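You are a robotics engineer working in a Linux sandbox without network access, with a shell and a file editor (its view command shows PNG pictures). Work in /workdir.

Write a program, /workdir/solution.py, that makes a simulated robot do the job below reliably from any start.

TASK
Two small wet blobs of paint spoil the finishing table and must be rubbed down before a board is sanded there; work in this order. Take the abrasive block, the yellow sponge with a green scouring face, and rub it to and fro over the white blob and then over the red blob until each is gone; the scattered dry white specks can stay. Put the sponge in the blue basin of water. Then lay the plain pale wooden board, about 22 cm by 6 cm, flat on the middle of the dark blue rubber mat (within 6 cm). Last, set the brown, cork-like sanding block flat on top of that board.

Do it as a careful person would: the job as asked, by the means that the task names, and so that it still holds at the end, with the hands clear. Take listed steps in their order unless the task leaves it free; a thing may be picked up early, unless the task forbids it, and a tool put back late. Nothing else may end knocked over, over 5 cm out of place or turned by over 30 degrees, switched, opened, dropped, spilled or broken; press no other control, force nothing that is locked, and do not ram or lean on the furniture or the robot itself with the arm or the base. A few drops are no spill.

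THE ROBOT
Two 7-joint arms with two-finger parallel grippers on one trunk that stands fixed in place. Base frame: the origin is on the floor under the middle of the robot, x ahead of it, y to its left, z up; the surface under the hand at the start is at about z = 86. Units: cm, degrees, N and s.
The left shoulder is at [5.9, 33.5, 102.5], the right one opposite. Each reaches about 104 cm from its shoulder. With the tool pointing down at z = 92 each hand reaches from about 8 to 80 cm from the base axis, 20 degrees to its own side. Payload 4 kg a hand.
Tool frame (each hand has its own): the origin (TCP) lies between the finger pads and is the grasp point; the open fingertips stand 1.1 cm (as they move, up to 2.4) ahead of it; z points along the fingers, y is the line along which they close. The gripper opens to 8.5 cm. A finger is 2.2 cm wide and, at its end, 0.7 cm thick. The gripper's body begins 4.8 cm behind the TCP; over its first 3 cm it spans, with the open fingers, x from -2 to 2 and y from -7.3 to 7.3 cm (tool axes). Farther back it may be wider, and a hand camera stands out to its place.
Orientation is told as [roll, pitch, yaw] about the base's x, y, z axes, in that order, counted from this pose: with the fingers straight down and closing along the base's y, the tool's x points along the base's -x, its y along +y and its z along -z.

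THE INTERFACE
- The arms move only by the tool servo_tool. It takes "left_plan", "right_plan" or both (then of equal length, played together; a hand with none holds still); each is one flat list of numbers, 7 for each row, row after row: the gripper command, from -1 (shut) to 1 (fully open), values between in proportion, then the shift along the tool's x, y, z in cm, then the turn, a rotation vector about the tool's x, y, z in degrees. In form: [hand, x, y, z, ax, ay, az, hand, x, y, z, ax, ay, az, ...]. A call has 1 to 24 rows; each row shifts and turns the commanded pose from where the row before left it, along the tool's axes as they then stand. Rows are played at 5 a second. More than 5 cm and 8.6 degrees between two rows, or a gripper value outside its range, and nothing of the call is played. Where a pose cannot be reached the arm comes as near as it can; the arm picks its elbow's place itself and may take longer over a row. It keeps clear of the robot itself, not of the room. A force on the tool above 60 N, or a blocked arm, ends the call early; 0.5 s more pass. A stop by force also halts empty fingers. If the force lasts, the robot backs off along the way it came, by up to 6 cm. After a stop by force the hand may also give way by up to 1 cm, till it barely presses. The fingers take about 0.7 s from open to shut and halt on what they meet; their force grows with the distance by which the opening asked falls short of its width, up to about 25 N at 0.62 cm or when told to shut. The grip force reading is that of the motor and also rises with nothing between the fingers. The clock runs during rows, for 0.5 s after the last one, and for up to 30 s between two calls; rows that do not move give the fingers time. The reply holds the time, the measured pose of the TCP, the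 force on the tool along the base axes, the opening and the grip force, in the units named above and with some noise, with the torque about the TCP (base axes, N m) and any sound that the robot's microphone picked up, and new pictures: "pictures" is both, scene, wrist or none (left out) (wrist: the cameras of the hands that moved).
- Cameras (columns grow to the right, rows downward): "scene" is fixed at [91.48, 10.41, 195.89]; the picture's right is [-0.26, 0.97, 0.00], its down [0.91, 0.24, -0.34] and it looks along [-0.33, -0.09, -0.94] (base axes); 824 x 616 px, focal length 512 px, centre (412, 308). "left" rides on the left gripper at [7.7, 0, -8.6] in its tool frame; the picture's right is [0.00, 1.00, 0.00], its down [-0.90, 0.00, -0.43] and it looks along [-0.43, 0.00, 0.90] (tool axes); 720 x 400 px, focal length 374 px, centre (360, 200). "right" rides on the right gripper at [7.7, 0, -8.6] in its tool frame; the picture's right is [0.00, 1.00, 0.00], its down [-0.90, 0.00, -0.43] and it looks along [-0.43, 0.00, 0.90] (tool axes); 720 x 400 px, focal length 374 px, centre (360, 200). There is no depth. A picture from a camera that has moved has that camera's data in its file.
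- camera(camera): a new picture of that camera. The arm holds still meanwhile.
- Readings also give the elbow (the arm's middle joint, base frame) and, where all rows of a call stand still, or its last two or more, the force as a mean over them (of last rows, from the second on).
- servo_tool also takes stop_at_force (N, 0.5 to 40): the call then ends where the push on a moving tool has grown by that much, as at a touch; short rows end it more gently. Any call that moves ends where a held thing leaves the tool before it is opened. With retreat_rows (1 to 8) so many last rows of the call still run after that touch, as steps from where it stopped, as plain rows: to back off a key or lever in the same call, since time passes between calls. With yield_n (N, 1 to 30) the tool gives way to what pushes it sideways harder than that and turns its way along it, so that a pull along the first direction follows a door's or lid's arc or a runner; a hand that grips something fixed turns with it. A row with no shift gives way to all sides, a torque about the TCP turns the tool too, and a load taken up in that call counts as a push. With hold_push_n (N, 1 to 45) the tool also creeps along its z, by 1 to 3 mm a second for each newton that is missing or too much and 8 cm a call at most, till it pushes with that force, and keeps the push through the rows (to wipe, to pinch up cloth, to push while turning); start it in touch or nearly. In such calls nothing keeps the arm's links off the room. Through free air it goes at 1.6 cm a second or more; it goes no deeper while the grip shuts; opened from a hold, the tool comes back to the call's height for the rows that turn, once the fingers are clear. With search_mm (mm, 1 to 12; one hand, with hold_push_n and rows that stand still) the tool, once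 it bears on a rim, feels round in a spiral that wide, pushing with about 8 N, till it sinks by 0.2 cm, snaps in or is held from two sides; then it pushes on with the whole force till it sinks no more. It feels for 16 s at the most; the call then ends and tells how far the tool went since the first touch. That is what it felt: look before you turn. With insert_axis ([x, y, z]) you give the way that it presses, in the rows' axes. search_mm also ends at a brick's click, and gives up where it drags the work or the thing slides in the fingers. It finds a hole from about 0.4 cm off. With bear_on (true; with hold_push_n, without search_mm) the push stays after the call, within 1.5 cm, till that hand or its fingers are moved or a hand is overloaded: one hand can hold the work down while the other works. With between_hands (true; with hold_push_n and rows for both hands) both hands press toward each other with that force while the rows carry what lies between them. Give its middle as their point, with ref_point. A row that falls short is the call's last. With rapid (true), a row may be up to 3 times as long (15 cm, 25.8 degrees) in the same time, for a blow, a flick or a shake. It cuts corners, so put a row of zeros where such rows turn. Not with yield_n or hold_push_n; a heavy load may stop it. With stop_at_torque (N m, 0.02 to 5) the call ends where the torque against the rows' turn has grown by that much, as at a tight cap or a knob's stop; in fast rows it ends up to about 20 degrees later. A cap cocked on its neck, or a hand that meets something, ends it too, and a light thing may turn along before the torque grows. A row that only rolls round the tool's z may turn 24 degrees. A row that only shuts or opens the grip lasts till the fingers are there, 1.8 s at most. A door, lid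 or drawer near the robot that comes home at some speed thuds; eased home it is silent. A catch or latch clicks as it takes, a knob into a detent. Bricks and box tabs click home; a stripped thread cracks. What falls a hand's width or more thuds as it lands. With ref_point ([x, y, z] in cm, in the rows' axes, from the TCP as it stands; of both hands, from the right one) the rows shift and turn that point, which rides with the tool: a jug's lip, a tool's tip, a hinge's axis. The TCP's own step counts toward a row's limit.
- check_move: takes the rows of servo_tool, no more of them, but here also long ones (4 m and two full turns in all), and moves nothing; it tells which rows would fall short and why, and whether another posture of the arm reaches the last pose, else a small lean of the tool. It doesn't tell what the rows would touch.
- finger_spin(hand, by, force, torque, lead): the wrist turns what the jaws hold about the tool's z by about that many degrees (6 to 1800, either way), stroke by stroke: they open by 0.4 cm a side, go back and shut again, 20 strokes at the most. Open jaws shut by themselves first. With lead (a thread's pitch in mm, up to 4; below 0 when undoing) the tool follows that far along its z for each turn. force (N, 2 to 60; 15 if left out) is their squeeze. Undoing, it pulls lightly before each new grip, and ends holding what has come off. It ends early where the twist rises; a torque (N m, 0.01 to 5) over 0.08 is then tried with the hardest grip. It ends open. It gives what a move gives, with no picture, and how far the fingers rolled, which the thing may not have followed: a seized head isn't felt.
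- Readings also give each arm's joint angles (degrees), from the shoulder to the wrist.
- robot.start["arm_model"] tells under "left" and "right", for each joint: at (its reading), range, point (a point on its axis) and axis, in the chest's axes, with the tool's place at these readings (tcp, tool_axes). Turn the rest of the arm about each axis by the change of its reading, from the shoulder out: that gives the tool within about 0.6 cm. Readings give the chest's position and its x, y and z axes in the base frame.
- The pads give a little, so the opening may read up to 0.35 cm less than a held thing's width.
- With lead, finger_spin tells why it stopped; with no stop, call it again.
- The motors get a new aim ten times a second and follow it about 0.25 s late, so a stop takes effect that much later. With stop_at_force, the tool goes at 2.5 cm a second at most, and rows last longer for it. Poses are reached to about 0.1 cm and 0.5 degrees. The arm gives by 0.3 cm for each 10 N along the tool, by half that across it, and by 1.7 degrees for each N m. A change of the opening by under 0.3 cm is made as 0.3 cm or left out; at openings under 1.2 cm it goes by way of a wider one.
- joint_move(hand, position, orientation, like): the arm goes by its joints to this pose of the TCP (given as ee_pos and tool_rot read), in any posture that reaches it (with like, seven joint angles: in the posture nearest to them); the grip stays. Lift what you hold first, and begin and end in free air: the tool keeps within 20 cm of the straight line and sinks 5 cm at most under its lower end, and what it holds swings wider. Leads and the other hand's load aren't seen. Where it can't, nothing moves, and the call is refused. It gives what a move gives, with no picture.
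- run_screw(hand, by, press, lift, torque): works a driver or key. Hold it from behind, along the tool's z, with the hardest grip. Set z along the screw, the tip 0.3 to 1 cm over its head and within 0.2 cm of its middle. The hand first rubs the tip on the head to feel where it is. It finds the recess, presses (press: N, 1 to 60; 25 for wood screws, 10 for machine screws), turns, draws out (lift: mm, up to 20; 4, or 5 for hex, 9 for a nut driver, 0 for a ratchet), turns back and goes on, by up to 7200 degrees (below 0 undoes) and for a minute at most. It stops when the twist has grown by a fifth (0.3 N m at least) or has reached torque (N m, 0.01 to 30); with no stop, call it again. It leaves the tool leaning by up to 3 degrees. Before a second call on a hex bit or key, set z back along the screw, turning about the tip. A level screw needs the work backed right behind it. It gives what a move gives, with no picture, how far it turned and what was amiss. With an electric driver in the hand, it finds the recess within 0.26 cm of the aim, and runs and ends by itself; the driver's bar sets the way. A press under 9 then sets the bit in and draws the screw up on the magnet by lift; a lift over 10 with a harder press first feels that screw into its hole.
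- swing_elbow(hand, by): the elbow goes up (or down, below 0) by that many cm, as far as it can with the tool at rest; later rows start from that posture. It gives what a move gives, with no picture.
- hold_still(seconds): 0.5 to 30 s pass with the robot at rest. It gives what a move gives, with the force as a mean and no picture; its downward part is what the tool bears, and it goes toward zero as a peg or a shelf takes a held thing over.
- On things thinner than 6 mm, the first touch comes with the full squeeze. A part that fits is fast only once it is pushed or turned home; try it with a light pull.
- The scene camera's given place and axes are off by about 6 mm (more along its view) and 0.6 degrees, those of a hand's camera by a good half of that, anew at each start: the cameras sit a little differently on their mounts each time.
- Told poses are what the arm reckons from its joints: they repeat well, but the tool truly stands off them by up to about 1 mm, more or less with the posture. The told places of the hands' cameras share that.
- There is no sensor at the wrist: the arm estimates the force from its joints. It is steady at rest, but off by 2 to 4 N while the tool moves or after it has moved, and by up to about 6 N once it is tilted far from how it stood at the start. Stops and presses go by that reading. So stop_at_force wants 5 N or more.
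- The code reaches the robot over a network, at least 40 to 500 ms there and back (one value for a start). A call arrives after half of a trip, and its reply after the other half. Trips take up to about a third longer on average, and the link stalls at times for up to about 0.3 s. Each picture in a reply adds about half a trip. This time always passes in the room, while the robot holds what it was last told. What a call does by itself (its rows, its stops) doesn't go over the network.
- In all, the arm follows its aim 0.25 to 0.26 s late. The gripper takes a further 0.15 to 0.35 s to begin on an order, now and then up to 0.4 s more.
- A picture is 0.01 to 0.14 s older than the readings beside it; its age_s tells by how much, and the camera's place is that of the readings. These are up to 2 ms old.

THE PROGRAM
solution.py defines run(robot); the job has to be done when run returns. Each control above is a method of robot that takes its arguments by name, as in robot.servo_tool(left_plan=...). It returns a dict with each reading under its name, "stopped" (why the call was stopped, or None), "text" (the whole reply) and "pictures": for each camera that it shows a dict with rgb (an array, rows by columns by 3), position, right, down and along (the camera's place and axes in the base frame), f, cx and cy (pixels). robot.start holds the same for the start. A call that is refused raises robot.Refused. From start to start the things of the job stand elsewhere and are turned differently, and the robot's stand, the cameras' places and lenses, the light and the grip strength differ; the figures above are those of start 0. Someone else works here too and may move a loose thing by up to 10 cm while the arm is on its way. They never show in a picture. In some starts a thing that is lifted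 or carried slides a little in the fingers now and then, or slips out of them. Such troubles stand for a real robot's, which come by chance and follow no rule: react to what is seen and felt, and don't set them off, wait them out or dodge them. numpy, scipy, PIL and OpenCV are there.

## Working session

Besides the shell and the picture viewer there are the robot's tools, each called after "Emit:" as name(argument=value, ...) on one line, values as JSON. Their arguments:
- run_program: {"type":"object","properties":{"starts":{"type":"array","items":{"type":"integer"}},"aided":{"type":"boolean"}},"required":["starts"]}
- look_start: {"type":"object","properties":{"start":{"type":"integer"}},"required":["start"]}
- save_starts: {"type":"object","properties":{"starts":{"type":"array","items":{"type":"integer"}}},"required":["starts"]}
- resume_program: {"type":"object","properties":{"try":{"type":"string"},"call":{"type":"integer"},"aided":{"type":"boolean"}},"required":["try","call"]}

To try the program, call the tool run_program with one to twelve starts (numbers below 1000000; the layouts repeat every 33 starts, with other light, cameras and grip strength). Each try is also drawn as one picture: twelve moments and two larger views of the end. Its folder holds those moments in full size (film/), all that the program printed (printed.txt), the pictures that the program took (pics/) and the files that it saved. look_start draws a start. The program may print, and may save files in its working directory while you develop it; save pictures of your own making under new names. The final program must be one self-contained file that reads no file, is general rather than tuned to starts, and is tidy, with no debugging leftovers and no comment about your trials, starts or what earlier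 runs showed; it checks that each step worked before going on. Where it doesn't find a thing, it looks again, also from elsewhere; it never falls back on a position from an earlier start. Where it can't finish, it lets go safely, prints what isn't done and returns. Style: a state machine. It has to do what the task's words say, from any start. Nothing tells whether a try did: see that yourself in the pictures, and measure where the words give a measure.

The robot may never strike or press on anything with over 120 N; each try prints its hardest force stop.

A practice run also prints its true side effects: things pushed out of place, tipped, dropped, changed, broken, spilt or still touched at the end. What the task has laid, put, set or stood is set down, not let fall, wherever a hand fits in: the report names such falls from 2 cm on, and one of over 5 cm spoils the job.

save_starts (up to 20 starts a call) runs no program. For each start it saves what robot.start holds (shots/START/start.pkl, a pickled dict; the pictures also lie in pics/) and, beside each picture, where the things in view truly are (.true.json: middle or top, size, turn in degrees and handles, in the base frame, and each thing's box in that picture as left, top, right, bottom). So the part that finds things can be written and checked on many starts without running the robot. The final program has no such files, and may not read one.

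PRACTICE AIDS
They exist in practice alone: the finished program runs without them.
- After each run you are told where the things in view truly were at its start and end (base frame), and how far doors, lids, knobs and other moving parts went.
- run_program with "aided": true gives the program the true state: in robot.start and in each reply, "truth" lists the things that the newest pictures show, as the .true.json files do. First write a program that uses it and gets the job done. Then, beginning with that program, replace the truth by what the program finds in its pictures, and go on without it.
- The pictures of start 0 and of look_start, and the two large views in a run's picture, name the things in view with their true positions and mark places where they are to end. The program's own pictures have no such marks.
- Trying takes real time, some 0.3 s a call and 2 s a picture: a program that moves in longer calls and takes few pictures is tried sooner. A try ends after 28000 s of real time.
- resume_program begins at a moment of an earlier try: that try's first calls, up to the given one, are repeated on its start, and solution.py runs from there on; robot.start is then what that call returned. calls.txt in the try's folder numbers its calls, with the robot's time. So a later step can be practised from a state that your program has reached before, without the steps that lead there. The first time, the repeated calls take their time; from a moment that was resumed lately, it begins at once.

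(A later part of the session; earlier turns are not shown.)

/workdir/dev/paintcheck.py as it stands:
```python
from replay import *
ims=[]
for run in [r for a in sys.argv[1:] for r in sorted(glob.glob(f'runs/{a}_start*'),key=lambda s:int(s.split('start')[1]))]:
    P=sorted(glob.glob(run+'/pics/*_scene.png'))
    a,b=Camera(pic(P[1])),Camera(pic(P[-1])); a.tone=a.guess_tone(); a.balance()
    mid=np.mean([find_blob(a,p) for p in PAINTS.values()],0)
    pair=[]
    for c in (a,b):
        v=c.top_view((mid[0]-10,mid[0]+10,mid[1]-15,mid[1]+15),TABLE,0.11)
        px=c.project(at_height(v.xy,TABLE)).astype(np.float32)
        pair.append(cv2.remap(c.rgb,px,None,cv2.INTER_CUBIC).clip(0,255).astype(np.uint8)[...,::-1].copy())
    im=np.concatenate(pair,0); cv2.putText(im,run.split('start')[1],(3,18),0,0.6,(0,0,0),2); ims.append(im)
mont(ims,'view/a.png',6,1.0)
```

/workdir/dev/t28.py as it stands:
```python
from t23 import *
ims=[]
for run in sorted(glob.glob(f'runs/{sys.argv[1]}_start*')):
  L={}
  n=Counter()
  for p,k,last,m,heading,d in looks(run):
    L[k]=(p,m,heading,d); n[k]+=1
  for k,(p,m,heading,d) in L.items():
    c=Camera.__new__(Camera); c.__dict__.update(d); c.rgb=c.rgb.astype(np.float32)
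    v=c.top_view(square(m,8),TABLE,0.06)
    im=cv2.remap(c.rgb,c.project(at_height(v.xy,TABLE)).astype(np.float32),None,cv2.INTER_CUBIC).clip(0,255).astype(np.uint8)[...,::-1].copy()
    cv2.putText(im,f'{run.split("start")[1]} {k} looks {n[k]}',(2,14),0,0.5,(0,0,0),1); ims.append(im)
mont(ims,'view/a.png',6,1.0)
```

View /workdir/view/b.png

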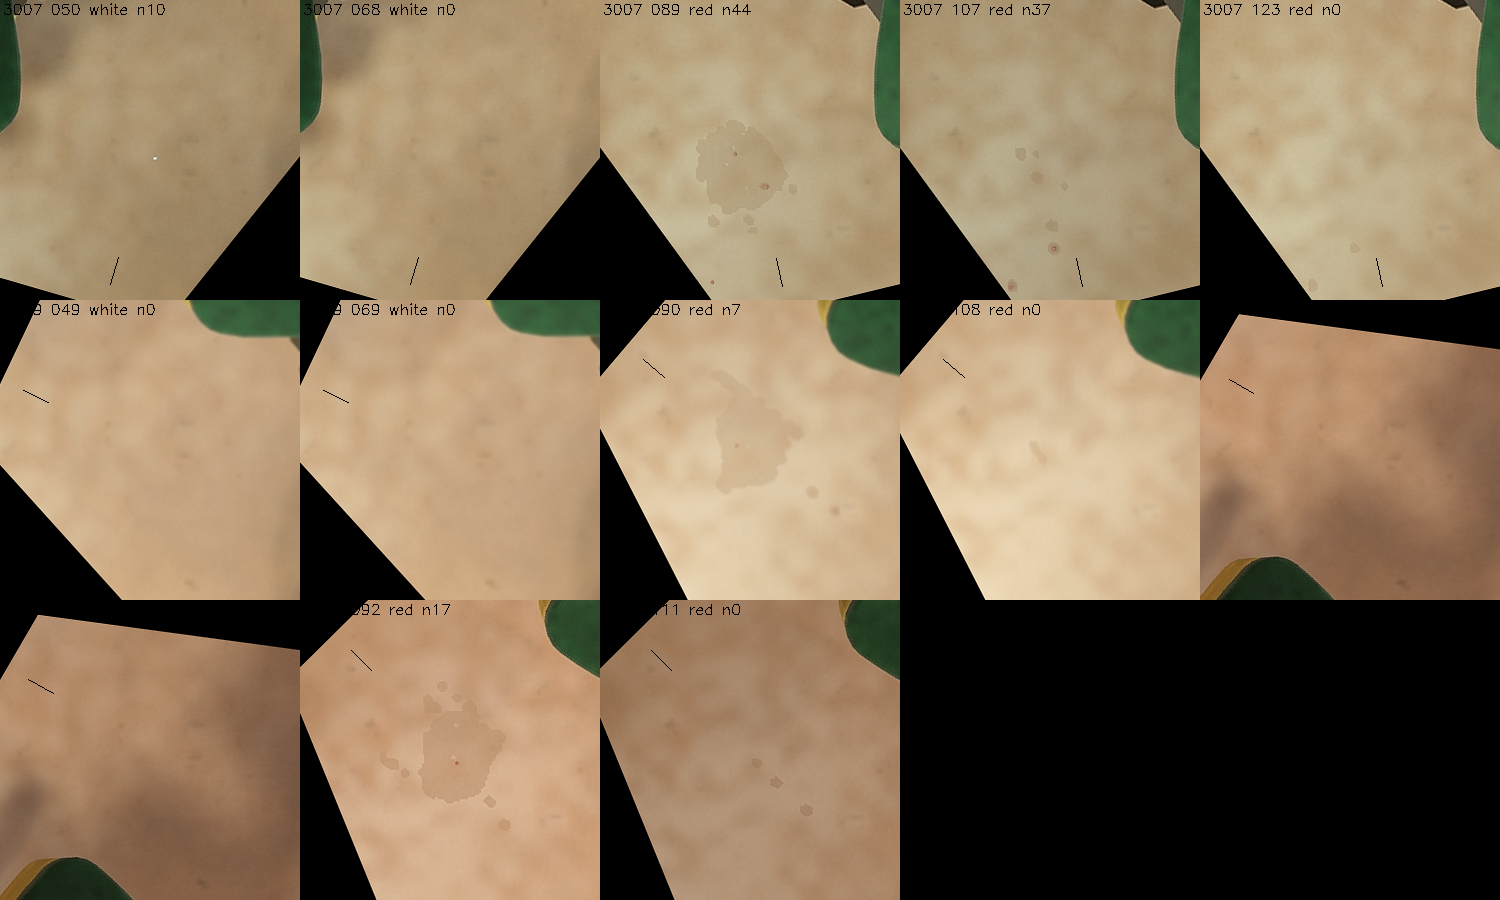

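Emit:
run_program(starts=[3012,3013,3014,3015,3016,3017,3018,3019,3020,3021,3022])

```text
start 3012: the program ran to its end; ended at 451 s after 164 calls; force stops 0; side effects: none; picture: runs/037_start3012/film.png
truly, at the start (base frame, cm): grout sponge middle [28.9, 0.9, 87.6]; water basin middle [55.8, 21.7, 90.0], turned 109.0 degrees; maple offcut middle [57.8, -41.0, 86.9], turned -71.0 degrees; sanding mat middle [88.9, -18.2, 86.2], turned -170.0 degrees; sanding block middle [29.3, -20.4, 87.5], turned -166.0 degrees; caulking gun trigger middle [37.5, -45.4, 87.8], turned to -0.0 degrees (shut 0.0, open 20.0); tack cloth middle [31.8, 24.7, 86.3], its own corners [[39.0, 33.6, 86.4], [23.3, 31.9, 86.3], [24.8, 16.2, 86.3], [40.4, 17.9, 86.4]], 100% lying open; caulking gun middle [36.3, -51.2, 88.1], turned 10.0 degrees
truly, at the end (base frame, cm): grout sponge middle [55.7, 21.9, 88.0]; water basin middle [55.8, 21.7, 90.0], turned 109.0 degrees; maple offcut middle [89.3, -18.6, 87.3], turned 4.0 degrees; sanding mat middle [88.9, -18.2, 86.2], turned -170.0 degrees; sanding block middle [89.9, -18.0, 89.8], turned -175.0 degrees; caulking gun trigger middle [37.5, -45.4, 87.8], turned to -0.0 degrees (shut 0.0, open 20.0); caulking gun middle [36.3, -51.2, 88.1], turned 10.0 degrees; tack cloth middle [31.8, 24.7, 86.3], its own corners [[39.0, 33.6, 86.4], [23.3, 31.9, 86.3], [24.8, 16.2, 86.3], [40.4, 17.9, 86.4]], 100% lying open
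truly, parts that move: caulking gun trigger turns from 0 (shut) to 20 (open) degrees: -0 at the start, -0 to -0 on the way, -0 at the end; plinth frame turns from -1 (shut) to 1 (open) degrees: -1 at the start, -1 to -1 on the way, -1 at the end
0 s: find_blobs
26 s: take_sponge
62 s: rub_white
150 s: rub_red
242 s: dunk_sponge
265 s: check_sponge
272 s: take_board
319 s: lay_board
335 s: check_board
341 s: take_block
374 s: stop_over
388 s: check_board
393 s: take_block
427 s: set_block
446 s: check_block
The job is done.

start 3013: the program ran to its end; ended at 336 s after 143 calls; force stops 0; side effects: none; picture: runs/037_start3013/film.png
truly, at the start (base frame, cm): grout sponge middle [44.1, 21.8, 87.6]; water basin middle [65.2, 23.2, 90.0], turned -4.0 degrees; maple offcut middle [54.9, -25.2, 86.9], turned 85.0 degrees; sanding mat middle [84.2, -7.3, 86.2], turned -173.0 degrees; sanding block middle [27.7, 1.1, 87.5], turned 137.0 degrees; tack cloth middle [31.8, 34.6, 86.3], its own corners [[39.0, 43.6, 86.4], [23.4, 41.9, 86.3], [24.8, 26.2, 86.3], [40.4, 27.9, 86.4]], 100% lying open; caulking gun trigger middle [37.5, -35.4, 87.8], turned to -0.0 degrees (shut 0.0, open 20.0); caulking gun middle [36.3, -41.3, 88.1], turned 10.0 degrees
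truly, at the end (base frame, cm): grout sponge middle [64.9, 23.7, 88.0]; water basin middle [65.2, 23.2, 90.0], turned -4.0 degrees; maple offcut middle [85.1, -6.7, 87.3], turned 25.0 degrees; sanding mat middle [84.2, -7.3, 86.2], turned -173.0 degrees; sanding block middle [84.8, -6.0, 89.8], turned 25.0 degrees; caulking gun middle [36.3, -41.3, 88.1], turned 10.0 degrees; caulking gun trigger middle [37.5, -35.4, 87.8], turned to -0.0 degrees (shut 0.0, open 20.0); tack cloth middle [31.8, 34.6, 86.3], its own corners [[39.0, 43.6, 86.4], [23.4, 41.9, 86.3], [24.8, 26.2, 86.3], [40.4, 27.9, 86.4]], 100% lying open; nozzle cap middle [34.9, -64.9, 88.8], turned 10.0 degrees
truly, parts that move: caulking gun trigger turns from 0 (shut) to 20 (open) degrees: -0 at the start, -0 to -0 on the way, -0 at the end; plinth frame turns from -1 (shut) to 1 (open) degrees: -1 at the start, -1 to -1 on the way, -1 at the end
0 s: find_blobs
26 s: take_sponge
56 s: rub_white
134 s: rub_red
212 s: dunk_sponge
229 s: check_sponge
233 s: take_board
266 s: lay_board
279 s: check_board
283 s: take_block
314 s: set_block
331 s: check_block
The job is done.

start 3014: the program ran to its end; ended at 344 s after 144 calls; force stops 0; side effects: none; picture: runs/037_start3014/film.png
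truly, at the start (base frame, cm): grout sponge middle [32.6, 1.7, 87.6]; water basin middle [56.2, 20.7, 90.0], turned -1.0 degrees; maple offcut middle [52.0, -27.0, 86.9], turned 180.0 degrees; sanding mat middle [86.5, -20.2, 86.2], turned -55.0 degrees; sanding block middle [30.9, -17.0, 87.5], turned -59.0 degrees; tack cloth middle [31.8, 24.6, 86.3], its own corners [[39.0, 33.6, 86.4], [23.4, 31.9, 86.3], [24.8, 16.2, 86.3], [40.4, 17.9, 86.4]], 100% lying open; caulking gun trigger middle [37.5, -45.4, 87.8], turned to -0.0 degrees (shut 0.0, open 20.0); caulking gun middle [36.3, -51.3, 88.1], turned 10.0 degrees
truly, at the end (base frame, cm): grout sponge middle [56.9, 21.6, 88.0]; water basin middle [56.2, 20.7, 90.0], turned -1.0 degrees; maple offcut middle [87.1, -20.1, 87.3], turned -165.0 degrees; sanding mat middle [86.5, -20.2, 86.2], turned -55.0 degrees; sanding block middle [87.3, -19.9, 89.8], turned -165.0 degrees; caulking gun trigger middle [37.5, -45.4, 87.8], turned to -0.0 degrees (shut 0.0, open 20.0); caulking gun middle [36.3, -51.3, 88.1], turned 10.0 degrees; tack cloth middle [31.8, 24.6, 86.3], its own corners [[39.0, 33.6, 86.4], [23.4, 31.9, 86.3], [24.8, 16.2, 86.3], [40.4, 17.9, 86.4]], 100% lying open
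truly, parts that move: caulking gun trigger turns from 0 (shut) to 20 (open) degrees: -0 at the start, -0 to -0 on the way, -0 at the end; plinth frame turns from -1 (shut) to 1 (open) degrees: -1 at the start, -1 to -1 on the way, -1 at the end
0 s: find_blobs
27 s: take_sponge
58 s: rub_white
135 s: rub_red
216 s: dunk_sponge
234 s: check_sponge
240 s: take_board
273 s: lay_board
286 s: check_board
290 s: take_block
321 s: set_block
339 s: check_block
The job is done.

start 3015: the program ran to its end; ended at 406 s after 159 calls; force stops 0; side effects: none; picture: runs/037_start3015/film.png
truly, at the start (base frame, cm): grout sponge middle [35.7, 12.1, 87.6]; water basin middle [63.3, 28.6, 90.0], turned -76.0 degrees; maple offcut middle [52.0, -22.0, 86.9], turned -180.0 degrees; sanding mat middle [85.1, -26.4, 86.2], turned 99.0 degrees; sanding block middle [26.6, -10.2, 87.5], turned 32.0 degrees; caulking gun trigger middle [37.5, -40.4, 87.8], turned to -0.0 degrees (shut 0.0, open 20.0); tack cloth middle [31.8, 29.7, 86.3], its own corners [[39.0, 38.6, 86.4], [23.3, 36.9, 86.3], [24.8, 21.2, 86.3], [40.4, 22.9, 86.4]], 100% lying open; caulking gun middle [36.3, -46.2, 88.1], turned 10.0 degrees
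truly, at the end (base frame, cm): grout sponge middle [63.2, 28.8, 88.0]; water basin middle [63.3, 28.6, 90.0], turned -76.0 degrees; maple offcut middle [85.0, -26.6, 87.3], turned 150.0 degrees; sanding mat middle [85.1, -26.4, 86.2], turned 99.0 degrees; sanding block middle [85.6, -26.8, 89.8], turned -30.0 degrees; caulking gun middle [36.3, -46.2, 88.1], turned 10.0 degrees; caulking gun trigger middle [37.5, -40.4, 87.8], turned to -0.0 degrees (shut 0.0, open 20.0); tack cloth middle [31.8, 29.7, 86.3], its own corners [[39.0, 38.6, 86.4], [23.3, 36.9, 86.3], [24.8, 21.2, 86.3], [40.4, 22.9, 86.4]], 100% lying open; nozzle cap middle [34.9, -69.9, 88.8], turned 10.0 degrees
truly, parts that move: caulking gun trigger turns from 0 (shut) to 20 (open) degrees: -0 at the start, -0 to -0 on the way, -0 at the end; plinth frame turns from -1 (shut) to 1 (open) degrees: -1 at the start, -1 to -1 on the way, -1 at the end
0 s: find_blobs
28 s: take_sponge
60 s: rub_white
137 s: rub_red
218 s: dunk_sponge
237 s: check_sponge
242 s: take_board
282 s: lay_board
296 s: check_board
303 s: take_block
335 s: stop_over
348 s: check_board
353 s: take_block
384 s: set_block
400 s: check_block
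The job is done.

start 3016: the program ran to its end; ended at 457 s after 171 calls; force stops 0; side effects: none; picture: runs/037_start3016/film.png
truly, at the start (base frame, cm): grout sponge middle [37.7, -4.4, 87.6]; water basin middle [66.6, 24.9, 90.0], turned -102.0 degrees; maple offcut middle [57.0, -27.0, 86.9], turned 180.0 degrees; sanding mat middle [82.5, -9.5, 86.2], turned 1.0 degrees; sanding block middle [35.4, -21.0, 87.5], turned 3.0 degrees; tack cloth middle [36.8, 24.6, 86.3], its own corners [[44.0, 33.5, 86.4], [28.4, 31.8, 86.3], [29.8, 16.2, 86.3], [45.4, 17.9, 86.4]], 100% lying open; caulking gun trigger middle [42.5, -45.4, 87.8], turned to -0.0 degrees (shut 0.0, open 20.0); caulking gun middle [41.3, -51.3, 88.1], turned 10.0 degrees
truly, at the end (base frame, cm): grout sponge middle [65.9, 25.5, 88.0]; water basin middle [66.6, 24.9, 90.0], turned -102.0 degrees; maple offcut middle [83.1, -9.4, 87.3], turned -180.0 degrees; sanding mat middle [82.5, -9.5, 86.2], turned 1.0 degrees; sanding block middle [83.3, -9.5, 89.8], turned 0.0 degrees; caulking gun middle [41.3, -51.3, 88.1], turned 10.0 degrees; caulking gun trigger middle [42.5, -45.4, 87.8], turned to -0.0 degrees (shut 0.0, open 20.0); tack cloth middle [36.8, 24.6, 86.3], its own corners [[44.0, 33.5, 86.4], [28.4, 31.8, 86.3], [29.8, 16.2, 86.3], [45.4, 17.9, 86.4]], 100% lying open
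truly, parts that move: caulking gun trigger turns from 0 (shut) to 20 (open) degrees: -0 at the start, -0 to -0 on the way, -0 at the end; plinth frame turns from -1 (shut) to 1 (open) degrees: -1 at the start, -1 to -1 on the way, -1 at the end
0 s: find_blobs
30 s: take_sponge
64 s: rub_white
147 s: rub_red
233 s: dunk_sponge
257 s: check_sponge
263 s: take_board
302 s: lay_board
317 s: check_board
323 s: take_block
356 s: stop_over
369 s: check_board
374 s: take_block
  trouble: the sanding block has been moved
397 s: take_block
433 s: set_block
450 s: check_block
The job is done.

start 3017: the program ran to its end; ended at 547 s after 211 calls; force stops 0; side effects: none; picture: runs/037_start3017/film.png
truly, at the start (base frame, cm): grout sponge middle [36.6, 5.4, 87.6]; water basin middle [61.3, 28.0, 90.0], turned 154.0 degrees; maple offcut middle [71.4, -30.9, 86.9], turned -102.0 degrees; sanding mat middle [98.3, -12.1, 86.2], turned -95.0 degrees; sanding block middle [34.6, -13.0, 87.5], turned -136.0 degrees; tack cloth middle [36.8, 29.6, 86.3], its own corners [[44.0, 38.5, 86.4], [28.4, 36.8, 86.3], [29.8, 21.2, 86.3], [45.4, 22.9, 86.4]], 100% lying open; caulking gun trigger middle [42.5, -40.4, 87.8], turned to -0.0 degrees (shut 0.0, open 20.0)
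truly, at the end (base frame, cm): grout sponge middle [61.1, 28.4, 88.0]; water basin middle [61.3, 28.0, 90.0], turned 154.0 degrees; maple offcut middle [99.5, -12.6, 87.3], turned -164.0 degrees; sanding mat middle [98.3, -12.1, 86.2], turned -95.0 degrees; sanding block middle [99.8, -13.7, 89.8], turned -164.0 degrees; caulking gun middle [41.3, -46.3, 88.1], turned 10.0 degrees; caulking gun trigger middle [42.5, -40.4, 87.8], turned to -0.0 degrees (shut 0.0, open 20.0); tack cloth middle [36.8, 29.6, 86.3], its own corners [[44.0, 38.5, 86.4], [28.4, 36.8, 86.3], [29.8, 21.2, 86.3], [45.4, 22.9, 86.4]], 100% lying open; nozzle cap middle [39.9, -69.9, 88.8], turned 10.0 degrees
truly, parts that move: caulking gun trigger turns from 0 (shut) to 20 (open) degrees: -0 at the start, -0 to -0 on the way, -0 at the end; plinth frame turns from -1 (shut) to 1 (open) degrees: -1 at the start, -1 to -1 on the way, -1 at the end
0 s: find_blobs
27 s: take_sponge
58 s: rub_white
134 s: rub_red
214 s: dunk_sponge
232 s: check_sponge
238 s: take_board
278 s: stop_over
289 s: check_board
293 s: take_board
333 s: lay_board
  trouble: the board has left the hand
338 s: check_board
344 s: take_board
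383 s: lay_board
398 s: check_board
404 s: take_block
  trouble: the sanding block has left the hand
436 s: take_block
468 s: stop_over
481 s: check_board
486 s: take_block
522 s: set_block
541 s: check_block
The job is done.

start 3018: the program ran to its end; ended at 511 s after 176 calls; force stops 0; side effects: none; picture: runs/037_start3018/film.png
truly, at the start (base frame, cm): grout sponge middle [29.4, 13.9, 87.6]; water basin middle [61.2, 25.8, 90.0], turned 180.0 degrees; maple offcut middle [57.0, -22.0, 86.9], turned 180.0 degrees; sanding mat middle [96.9, -25.1, 86.2], turned 72.0 degrees; sanding block middle [34.7, 0.0, 87.5], turned 32.0 degrees; caulking gun trigger middle [42.5, -40.4, 87.8], turned to -0.0 degrees (shut 0.0, open 20.0); tack cloth middle [36.8, 29.6, 86.3], its own corners [[44.0, 38.5, 86.4], [28.4, 36.8, 86.3], [29.8, 21.2, 86.3], [45.4, 22.9, 86.4]], 100% lying open; caulking gun middle [41.3, -46.3, 88.1], turned 10.0 degrees
truly, at the end (base frame, cm): grout sponge middle [61.6, 26.2, 88.0]; water basin middle [61.2, 25.8, 90.0], turned 180.0 degrees; maple offcut middle [94.8, -26.3, 87.3], turned 180.0 degrees; sanding mat middle [96.9, -25.1, 86.2], turned 72.0 degrees; sanding block middle [95.2, -26.1, 89.8], turned 0.0 degrees; caulking gun middle [41.3, -46.3, 88.1], turned 10.0 degrees; caulking gun trigger middle [42.5, -40.4, 87.8], turned to -0.0 degrees (shut 0.0, open 20.0); tack cloth middle [36.8, 29.6, 86.3], its own corners [[44.0, 38.5, 86.4], [28.4, 36.8, 86.3], [29.8, 21.2, 86.3], [45.4, 22.9, 86.4]], 100% lying open; nozzle cap middle [39.9, -69.9, 88.8], turned 10.0 degrees
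truly, parts that move: caulking gun trigger turns from 0 (shut) to 20 (open) degrees: -0 at the start, -0 to -0 on the way, -0 at the end; plinth frame turns from -1 (shut) to 1 (open) degrees: -1 at the start, -1 to -1 on the way, -1 at the end
0 s: find_blobs
31 s: take_sponge
67 s: rub_white
154 s: rub_red
247 s: dunk_sponge
271 s: check_sponge
277 s: take_board
321 s: lay_board
338 s: check_board
343 s: take_block
380 s: stop_over
  trouble: the sanding block has left the hand
385 s: check_board
392 s: take_block
428 s: stop_over
443 s: check_board
449 s: take_block
485 s: set_block
504 s: check_block
The job is done.

start 3019: the program ran to its end; ended at 399 s after 158 calls; force stops 0; side effects: none; picture: runs/037_start3019/film.png
truly, at the start (base frame, cm): grout sponge middle [28.6, 13.6, 87.6]; water basin middle [62.5, 23.0, 90.0], turned 180.0 degrees; maple offcut middle [52.0, -22.0, 86.9], turned 180.0 degrees; sanding mat middle [89.2, -4.3, 86.2], turned 6.0 degrees; sanding block middle [26.4, -14.5, 87.5], turned 153.0 degrees; caulking gun trigger middle [37.5, -40.4, 87.8], turned to -0.0 degrees (shut 0.0, open 20.0); tack cloth middle [31.8, 29.6, 86.3], its own corners [[39.0, 38.6, 86.4], [23.4, 36.9, 86.3], [24.8, 21.2, 86.3], [40.4, 22.9, 86.4]], 100% lying open; caulking gun middle [36.3, -46.3, 88.1], turned 10.0 degrees
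truly, at the end (base frame, cm): grout sponge middle [61.6, 23.1, 88.0]; water basin middle [62.5, 23.0, 90.0], turned 180.0 degrees; maple offcut middle [89.7, -4.6, 87.3], turned 165.0 degrees; sanding mat middle [89.2, -4.3, 86.2], turned 6.0 degrees; sanding block middle [89.6, -5.6, 89.8], turned 165.0 degrees; caulking gun middle [36.3, -46.3, 88.1], turned 10.0 degrees; caulking gun trigger middle [37.5, -40.4, 87.8], turned to -0.0 degrees (shut 0.0, open 20.0); tack cloth middle [31.8, 29.6, 86.3], its own corners [[39.0, 38.6, 86.4], [23.4, 36.9, 86.3], [24.8, 21.2, 86.3], [40.4, 22.9, 86.4]], 100% lying open; nozzle cap middle [34.9, -69.9, 88.8], turned 10.0 degrees
truly, parts that move: caulking gun trigger turns from 0 (shut) to 20 (open) degrees: -0 at the start, -0 to -0 on the way, -0 at the end; plinth frame turns from -1 (shut) to 1 (open) degrees: -1 at the start, -1 to -1 on the way, -1 at the end; spray bottle trigger turns from 0 (shut) to 20 (open) degrees: -0 at the start, -0 to -0 on the way, -0 at the end
0 s: find_blobs
26 s: take_sponge
56 s: rub_white
134 s: rub_red
208 s: dunk_sponge
226 s: check_sponge
230 s: take_board
274 s: lay_board
288 s: check_board
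294 s: take_block
326 s: stop_over
339 s: check_board
344 s: take_block
377 s: set_block
393 s: check_block
The job is done.

start 3020: the program ran to its end; ended at 375 s after 146 calls; force stops 0; side effects: none; picture: runs/037_start3020/film.png
truly, at the start (base frame, cm): grout sponge middle [39.2, 0.6, 87.6]; water basin middle [70.5, 27.6, 90.0], turned 87.0 degrees; maple offcut middle [61.6, -30.6, 86.9], turned -107.0 degrees; sanding mat middle [91.8, -6.0, 86.2], turned -90.0 degrees; sanding block middle [47.9, 20.6, 87.5], turned 14.0 degrees; caulking gun trigger middle [42.5, -35.4, 87.8], turned to -0.0 degrees (shut 0.0, open 20.0); tack cloth middle [36.8, 34.6, 86.3], its own corners [[44.0, 43.5, 86.4], [28.4, 41.8, 86.3], [29.8, 26.2, 86.3], [45.4, 27.9, 86.4]], 100% lying open; caulking gun middle [41.3, -41.3, 88.1], turned 10.0 degrees
truly, at the end (base frame, cm): grout sponge middle [71.3, 27.9, 88.0]; water basin middle [70.5, 27.6, 90.0], turned 87.0 degrees; maple offcut middle [91.8, -5.9, 87.3], turned -167.0 degrees; sanding mat middle [91.8, -6.0, 86.2], turned -90.0 degrees; sanding block middle [92.2, -4.9, 89.8], turned 14.0 degrees; caulking gun middle [41.3, -41.3, 88.1], turned 10.0 degrees; caulking gun trigger middle [42.5, -35.4, 87.8], turned to -0.0 degrees (shut 0.0, open 20.0); tack cloth middle [36.8, 34.6, 86.3], its own corners [[44.0, 43.5, 86.4], [28.4, 41.8, 86.3], [29.8, 26.2, 86.3], [45.4, 27.9, 86.4]], 100% lying open; nozzle cap middle [39.9, -64.9, 88.8], turned 10.0 degrees
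truly, parts that move: caulking gun trigger turns from 0 (shut) to 20 (open) degrees: -0 at the start, -0 to -0 on the way, -0 at the end; plinth frame turns from -1 (shut) to 1 (open) degrees: -1 at the start, -1 to -1 on the way, -1 at the end
0 s: find_blobs
28 s: take_sponge
63 s: rub_white
142 s: rub_red
227 s: dunk_sponge
247 s: check_sponge
256 s: take_board
292 s: lay_board
308 s: check_board
313 s: take_block
348 s: set_block
368 s: check_block
The job is done.

start 3021: the program ran to its end; ended at 347 s after 137 calls; force stops 0; side effects: none; picture: runs/037_start3021/film.png
truly, at the start (base frame, cm): grout sponge middle [28.5, 18.7, 87.6]; water basin middle [64.7, 30.7, 90.0], turned 177.0 degrees; maple offcut middle [52.0, -17.0, 86.9], turned 180.0 degrees; sanding mat middle [81.2, -13.9, 86.2], turned 102.0 degrees; sanding block middle [33.4, -1.6, 87.5], turned -61.0 degrees; tack cloth middle [31.8, 34.6, 86.3], its own corners [[39.0, 43.6, 86.4], [23.4, 41.9, 86.3], [24.8, 26.2, 86.3], [40.4, 27.9, 86.4]], 100% lying open; caulking gun trigger middle [37.5, -35.4, 87.8], turned to -0.0 degrees (shut 0.0, open 20.0)
truly, at the end (base frame, cm): grout sponge middle [63.7, 31.7, 88.0]; water basin middle [64.7, 30.7, 90.0], turned 177.0 degrees; maple offcut middle [81.2, -14.2, 87.3], turned -151.0 degrees; sanding mat middle [81.2, -13.9, 86.2], turned 102.0 degrees; sanding block middle [81.8, -13.9, 89.8], turned -151.0 degrees; caulking gun middle [36.3, -41.3, 88.1], turned 10.0 degrees; caulking gun trigger middle [37.5, -35.4, 87.8], turned to -0.0 degrees (shut 0.0, open 20.0); tack cloth middle [31.8, 34.6, 86.3], its own corners [[39.0, 43.6, 86.4], [23.4, 41.9, 86.3], [24.8, 26.2, 86.3], [40.4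, 27.9, 86.4]], 100% lying open; nozzle cap middle [34.9, -64.9, 88.8], turned 10.0 degrees
truly, parts that move: caulking gun trigger turns from 0 (shut) to 20 (open) degrees: -0 at the start, -0 to -0 on the way, -0 at the end; plinth frame turns from -1 (shut) to 1 (open) degrees: -1 at the start, -1 to -1 on the way, -1 at the end
0 s: find_blobs
27 s: take_sponge
60 s: rub_white
136 s: rub_red
217 s: dunk_sponge
236 s: check_sponge
241 s: take_board
276 s: lay_board
289 s: check_board
294 s: take_block
325 s: set_block
342 s: check_block
The job is done.

start 3022: the program ran to its end; ended at 463 s after 162 calls; force stops 0; side effects: none; picture: runs/037_start3022/film.png
truly, at the start (base frame, cm): grout sponge middle [36.5, 8.3, 87.6]; water basin middle [60.7, 20.8, 90.0], turned -83.0 degrees; maple offcut middle [58.2, -41.4, 86.9], turned 116.0 degrees; sanding mat middle [88.2, -33.0, 86.2], turned -2.0 degrees; sanding block middle [25.5, -16.6, 87.5], turned 127.0 degrees; caulking gun trigger middle [37.5, -45.4, 87.8], turned to -0.0 degrees (shut 0.0, open 20.0); caulking gun middle [36.3, -51.3, 88.1], turned 10.0 degrees; tack cloth middle [31.8, 24.6, 86.3], its own corners [[39.0, 33.6, 86.4], [23.4, 31.9, 86.3], [24.8, 16.2, 86.3], [40.4, 17.9, 86.4]], 100% lying open
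truly, at the end (base frame, cm): grout sponge middle [60.8, 20.8, 88.0]; water basin middle [60.7, 20.8, 90.0], turned -83.0 degrees; maple offcut middle [88.1, -33.5, 87.3], turned 176.0 degrees; sanding mat middle [88.2, -33.0, 86.2], turned -2.0 degrees; sanding block middle [88.8, -32.9, 89.8], turned -4.0 degrees; caulking gun trigger middle [37.5, -45.4, 87.8], turned to -0.0 degrees (shut 0.0, open 20.0); caulking gun middle [36.3, -51.3, 88.1], turned 10.0 degrees; tack cloth middle [31.8, 24.6, 86.3], its own corners [[39.0, 33.6, 86.4], [23.4, 31.9, 86.3], [24.8, 16.2, 86.3], [40.4, 17.9, 86.4]], 100% lying open
truly, parts that move: caulking gun trigger turns from 0 (shut) to 20 (open) degrees: -0 at the start, -0 to -0 on the way, -0 at the end; plinth frame turns from -1 (shut) to 1 (open) degrees: -1 at the start, -1 to -1 on the way, -1 at the end
0 s: find_blobs
32 s: take_sponge
69 s: rub_white
156 s: rub_red
301 s: dunk_sponge
324 s: check_sponge
331 s: take_board
372 s: lay_board
388 s: check_board
394 s: take_block
433 s: set_block
457 s: check_block
The job is done.
```

```bash
cd /workdir && python3 dev/t28.py 037 && cp view/a.png view/close037.png && python3 dev/paintcheck.py 037 && cp view/a.png view/paint037.png
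```

```text
(no output)
```

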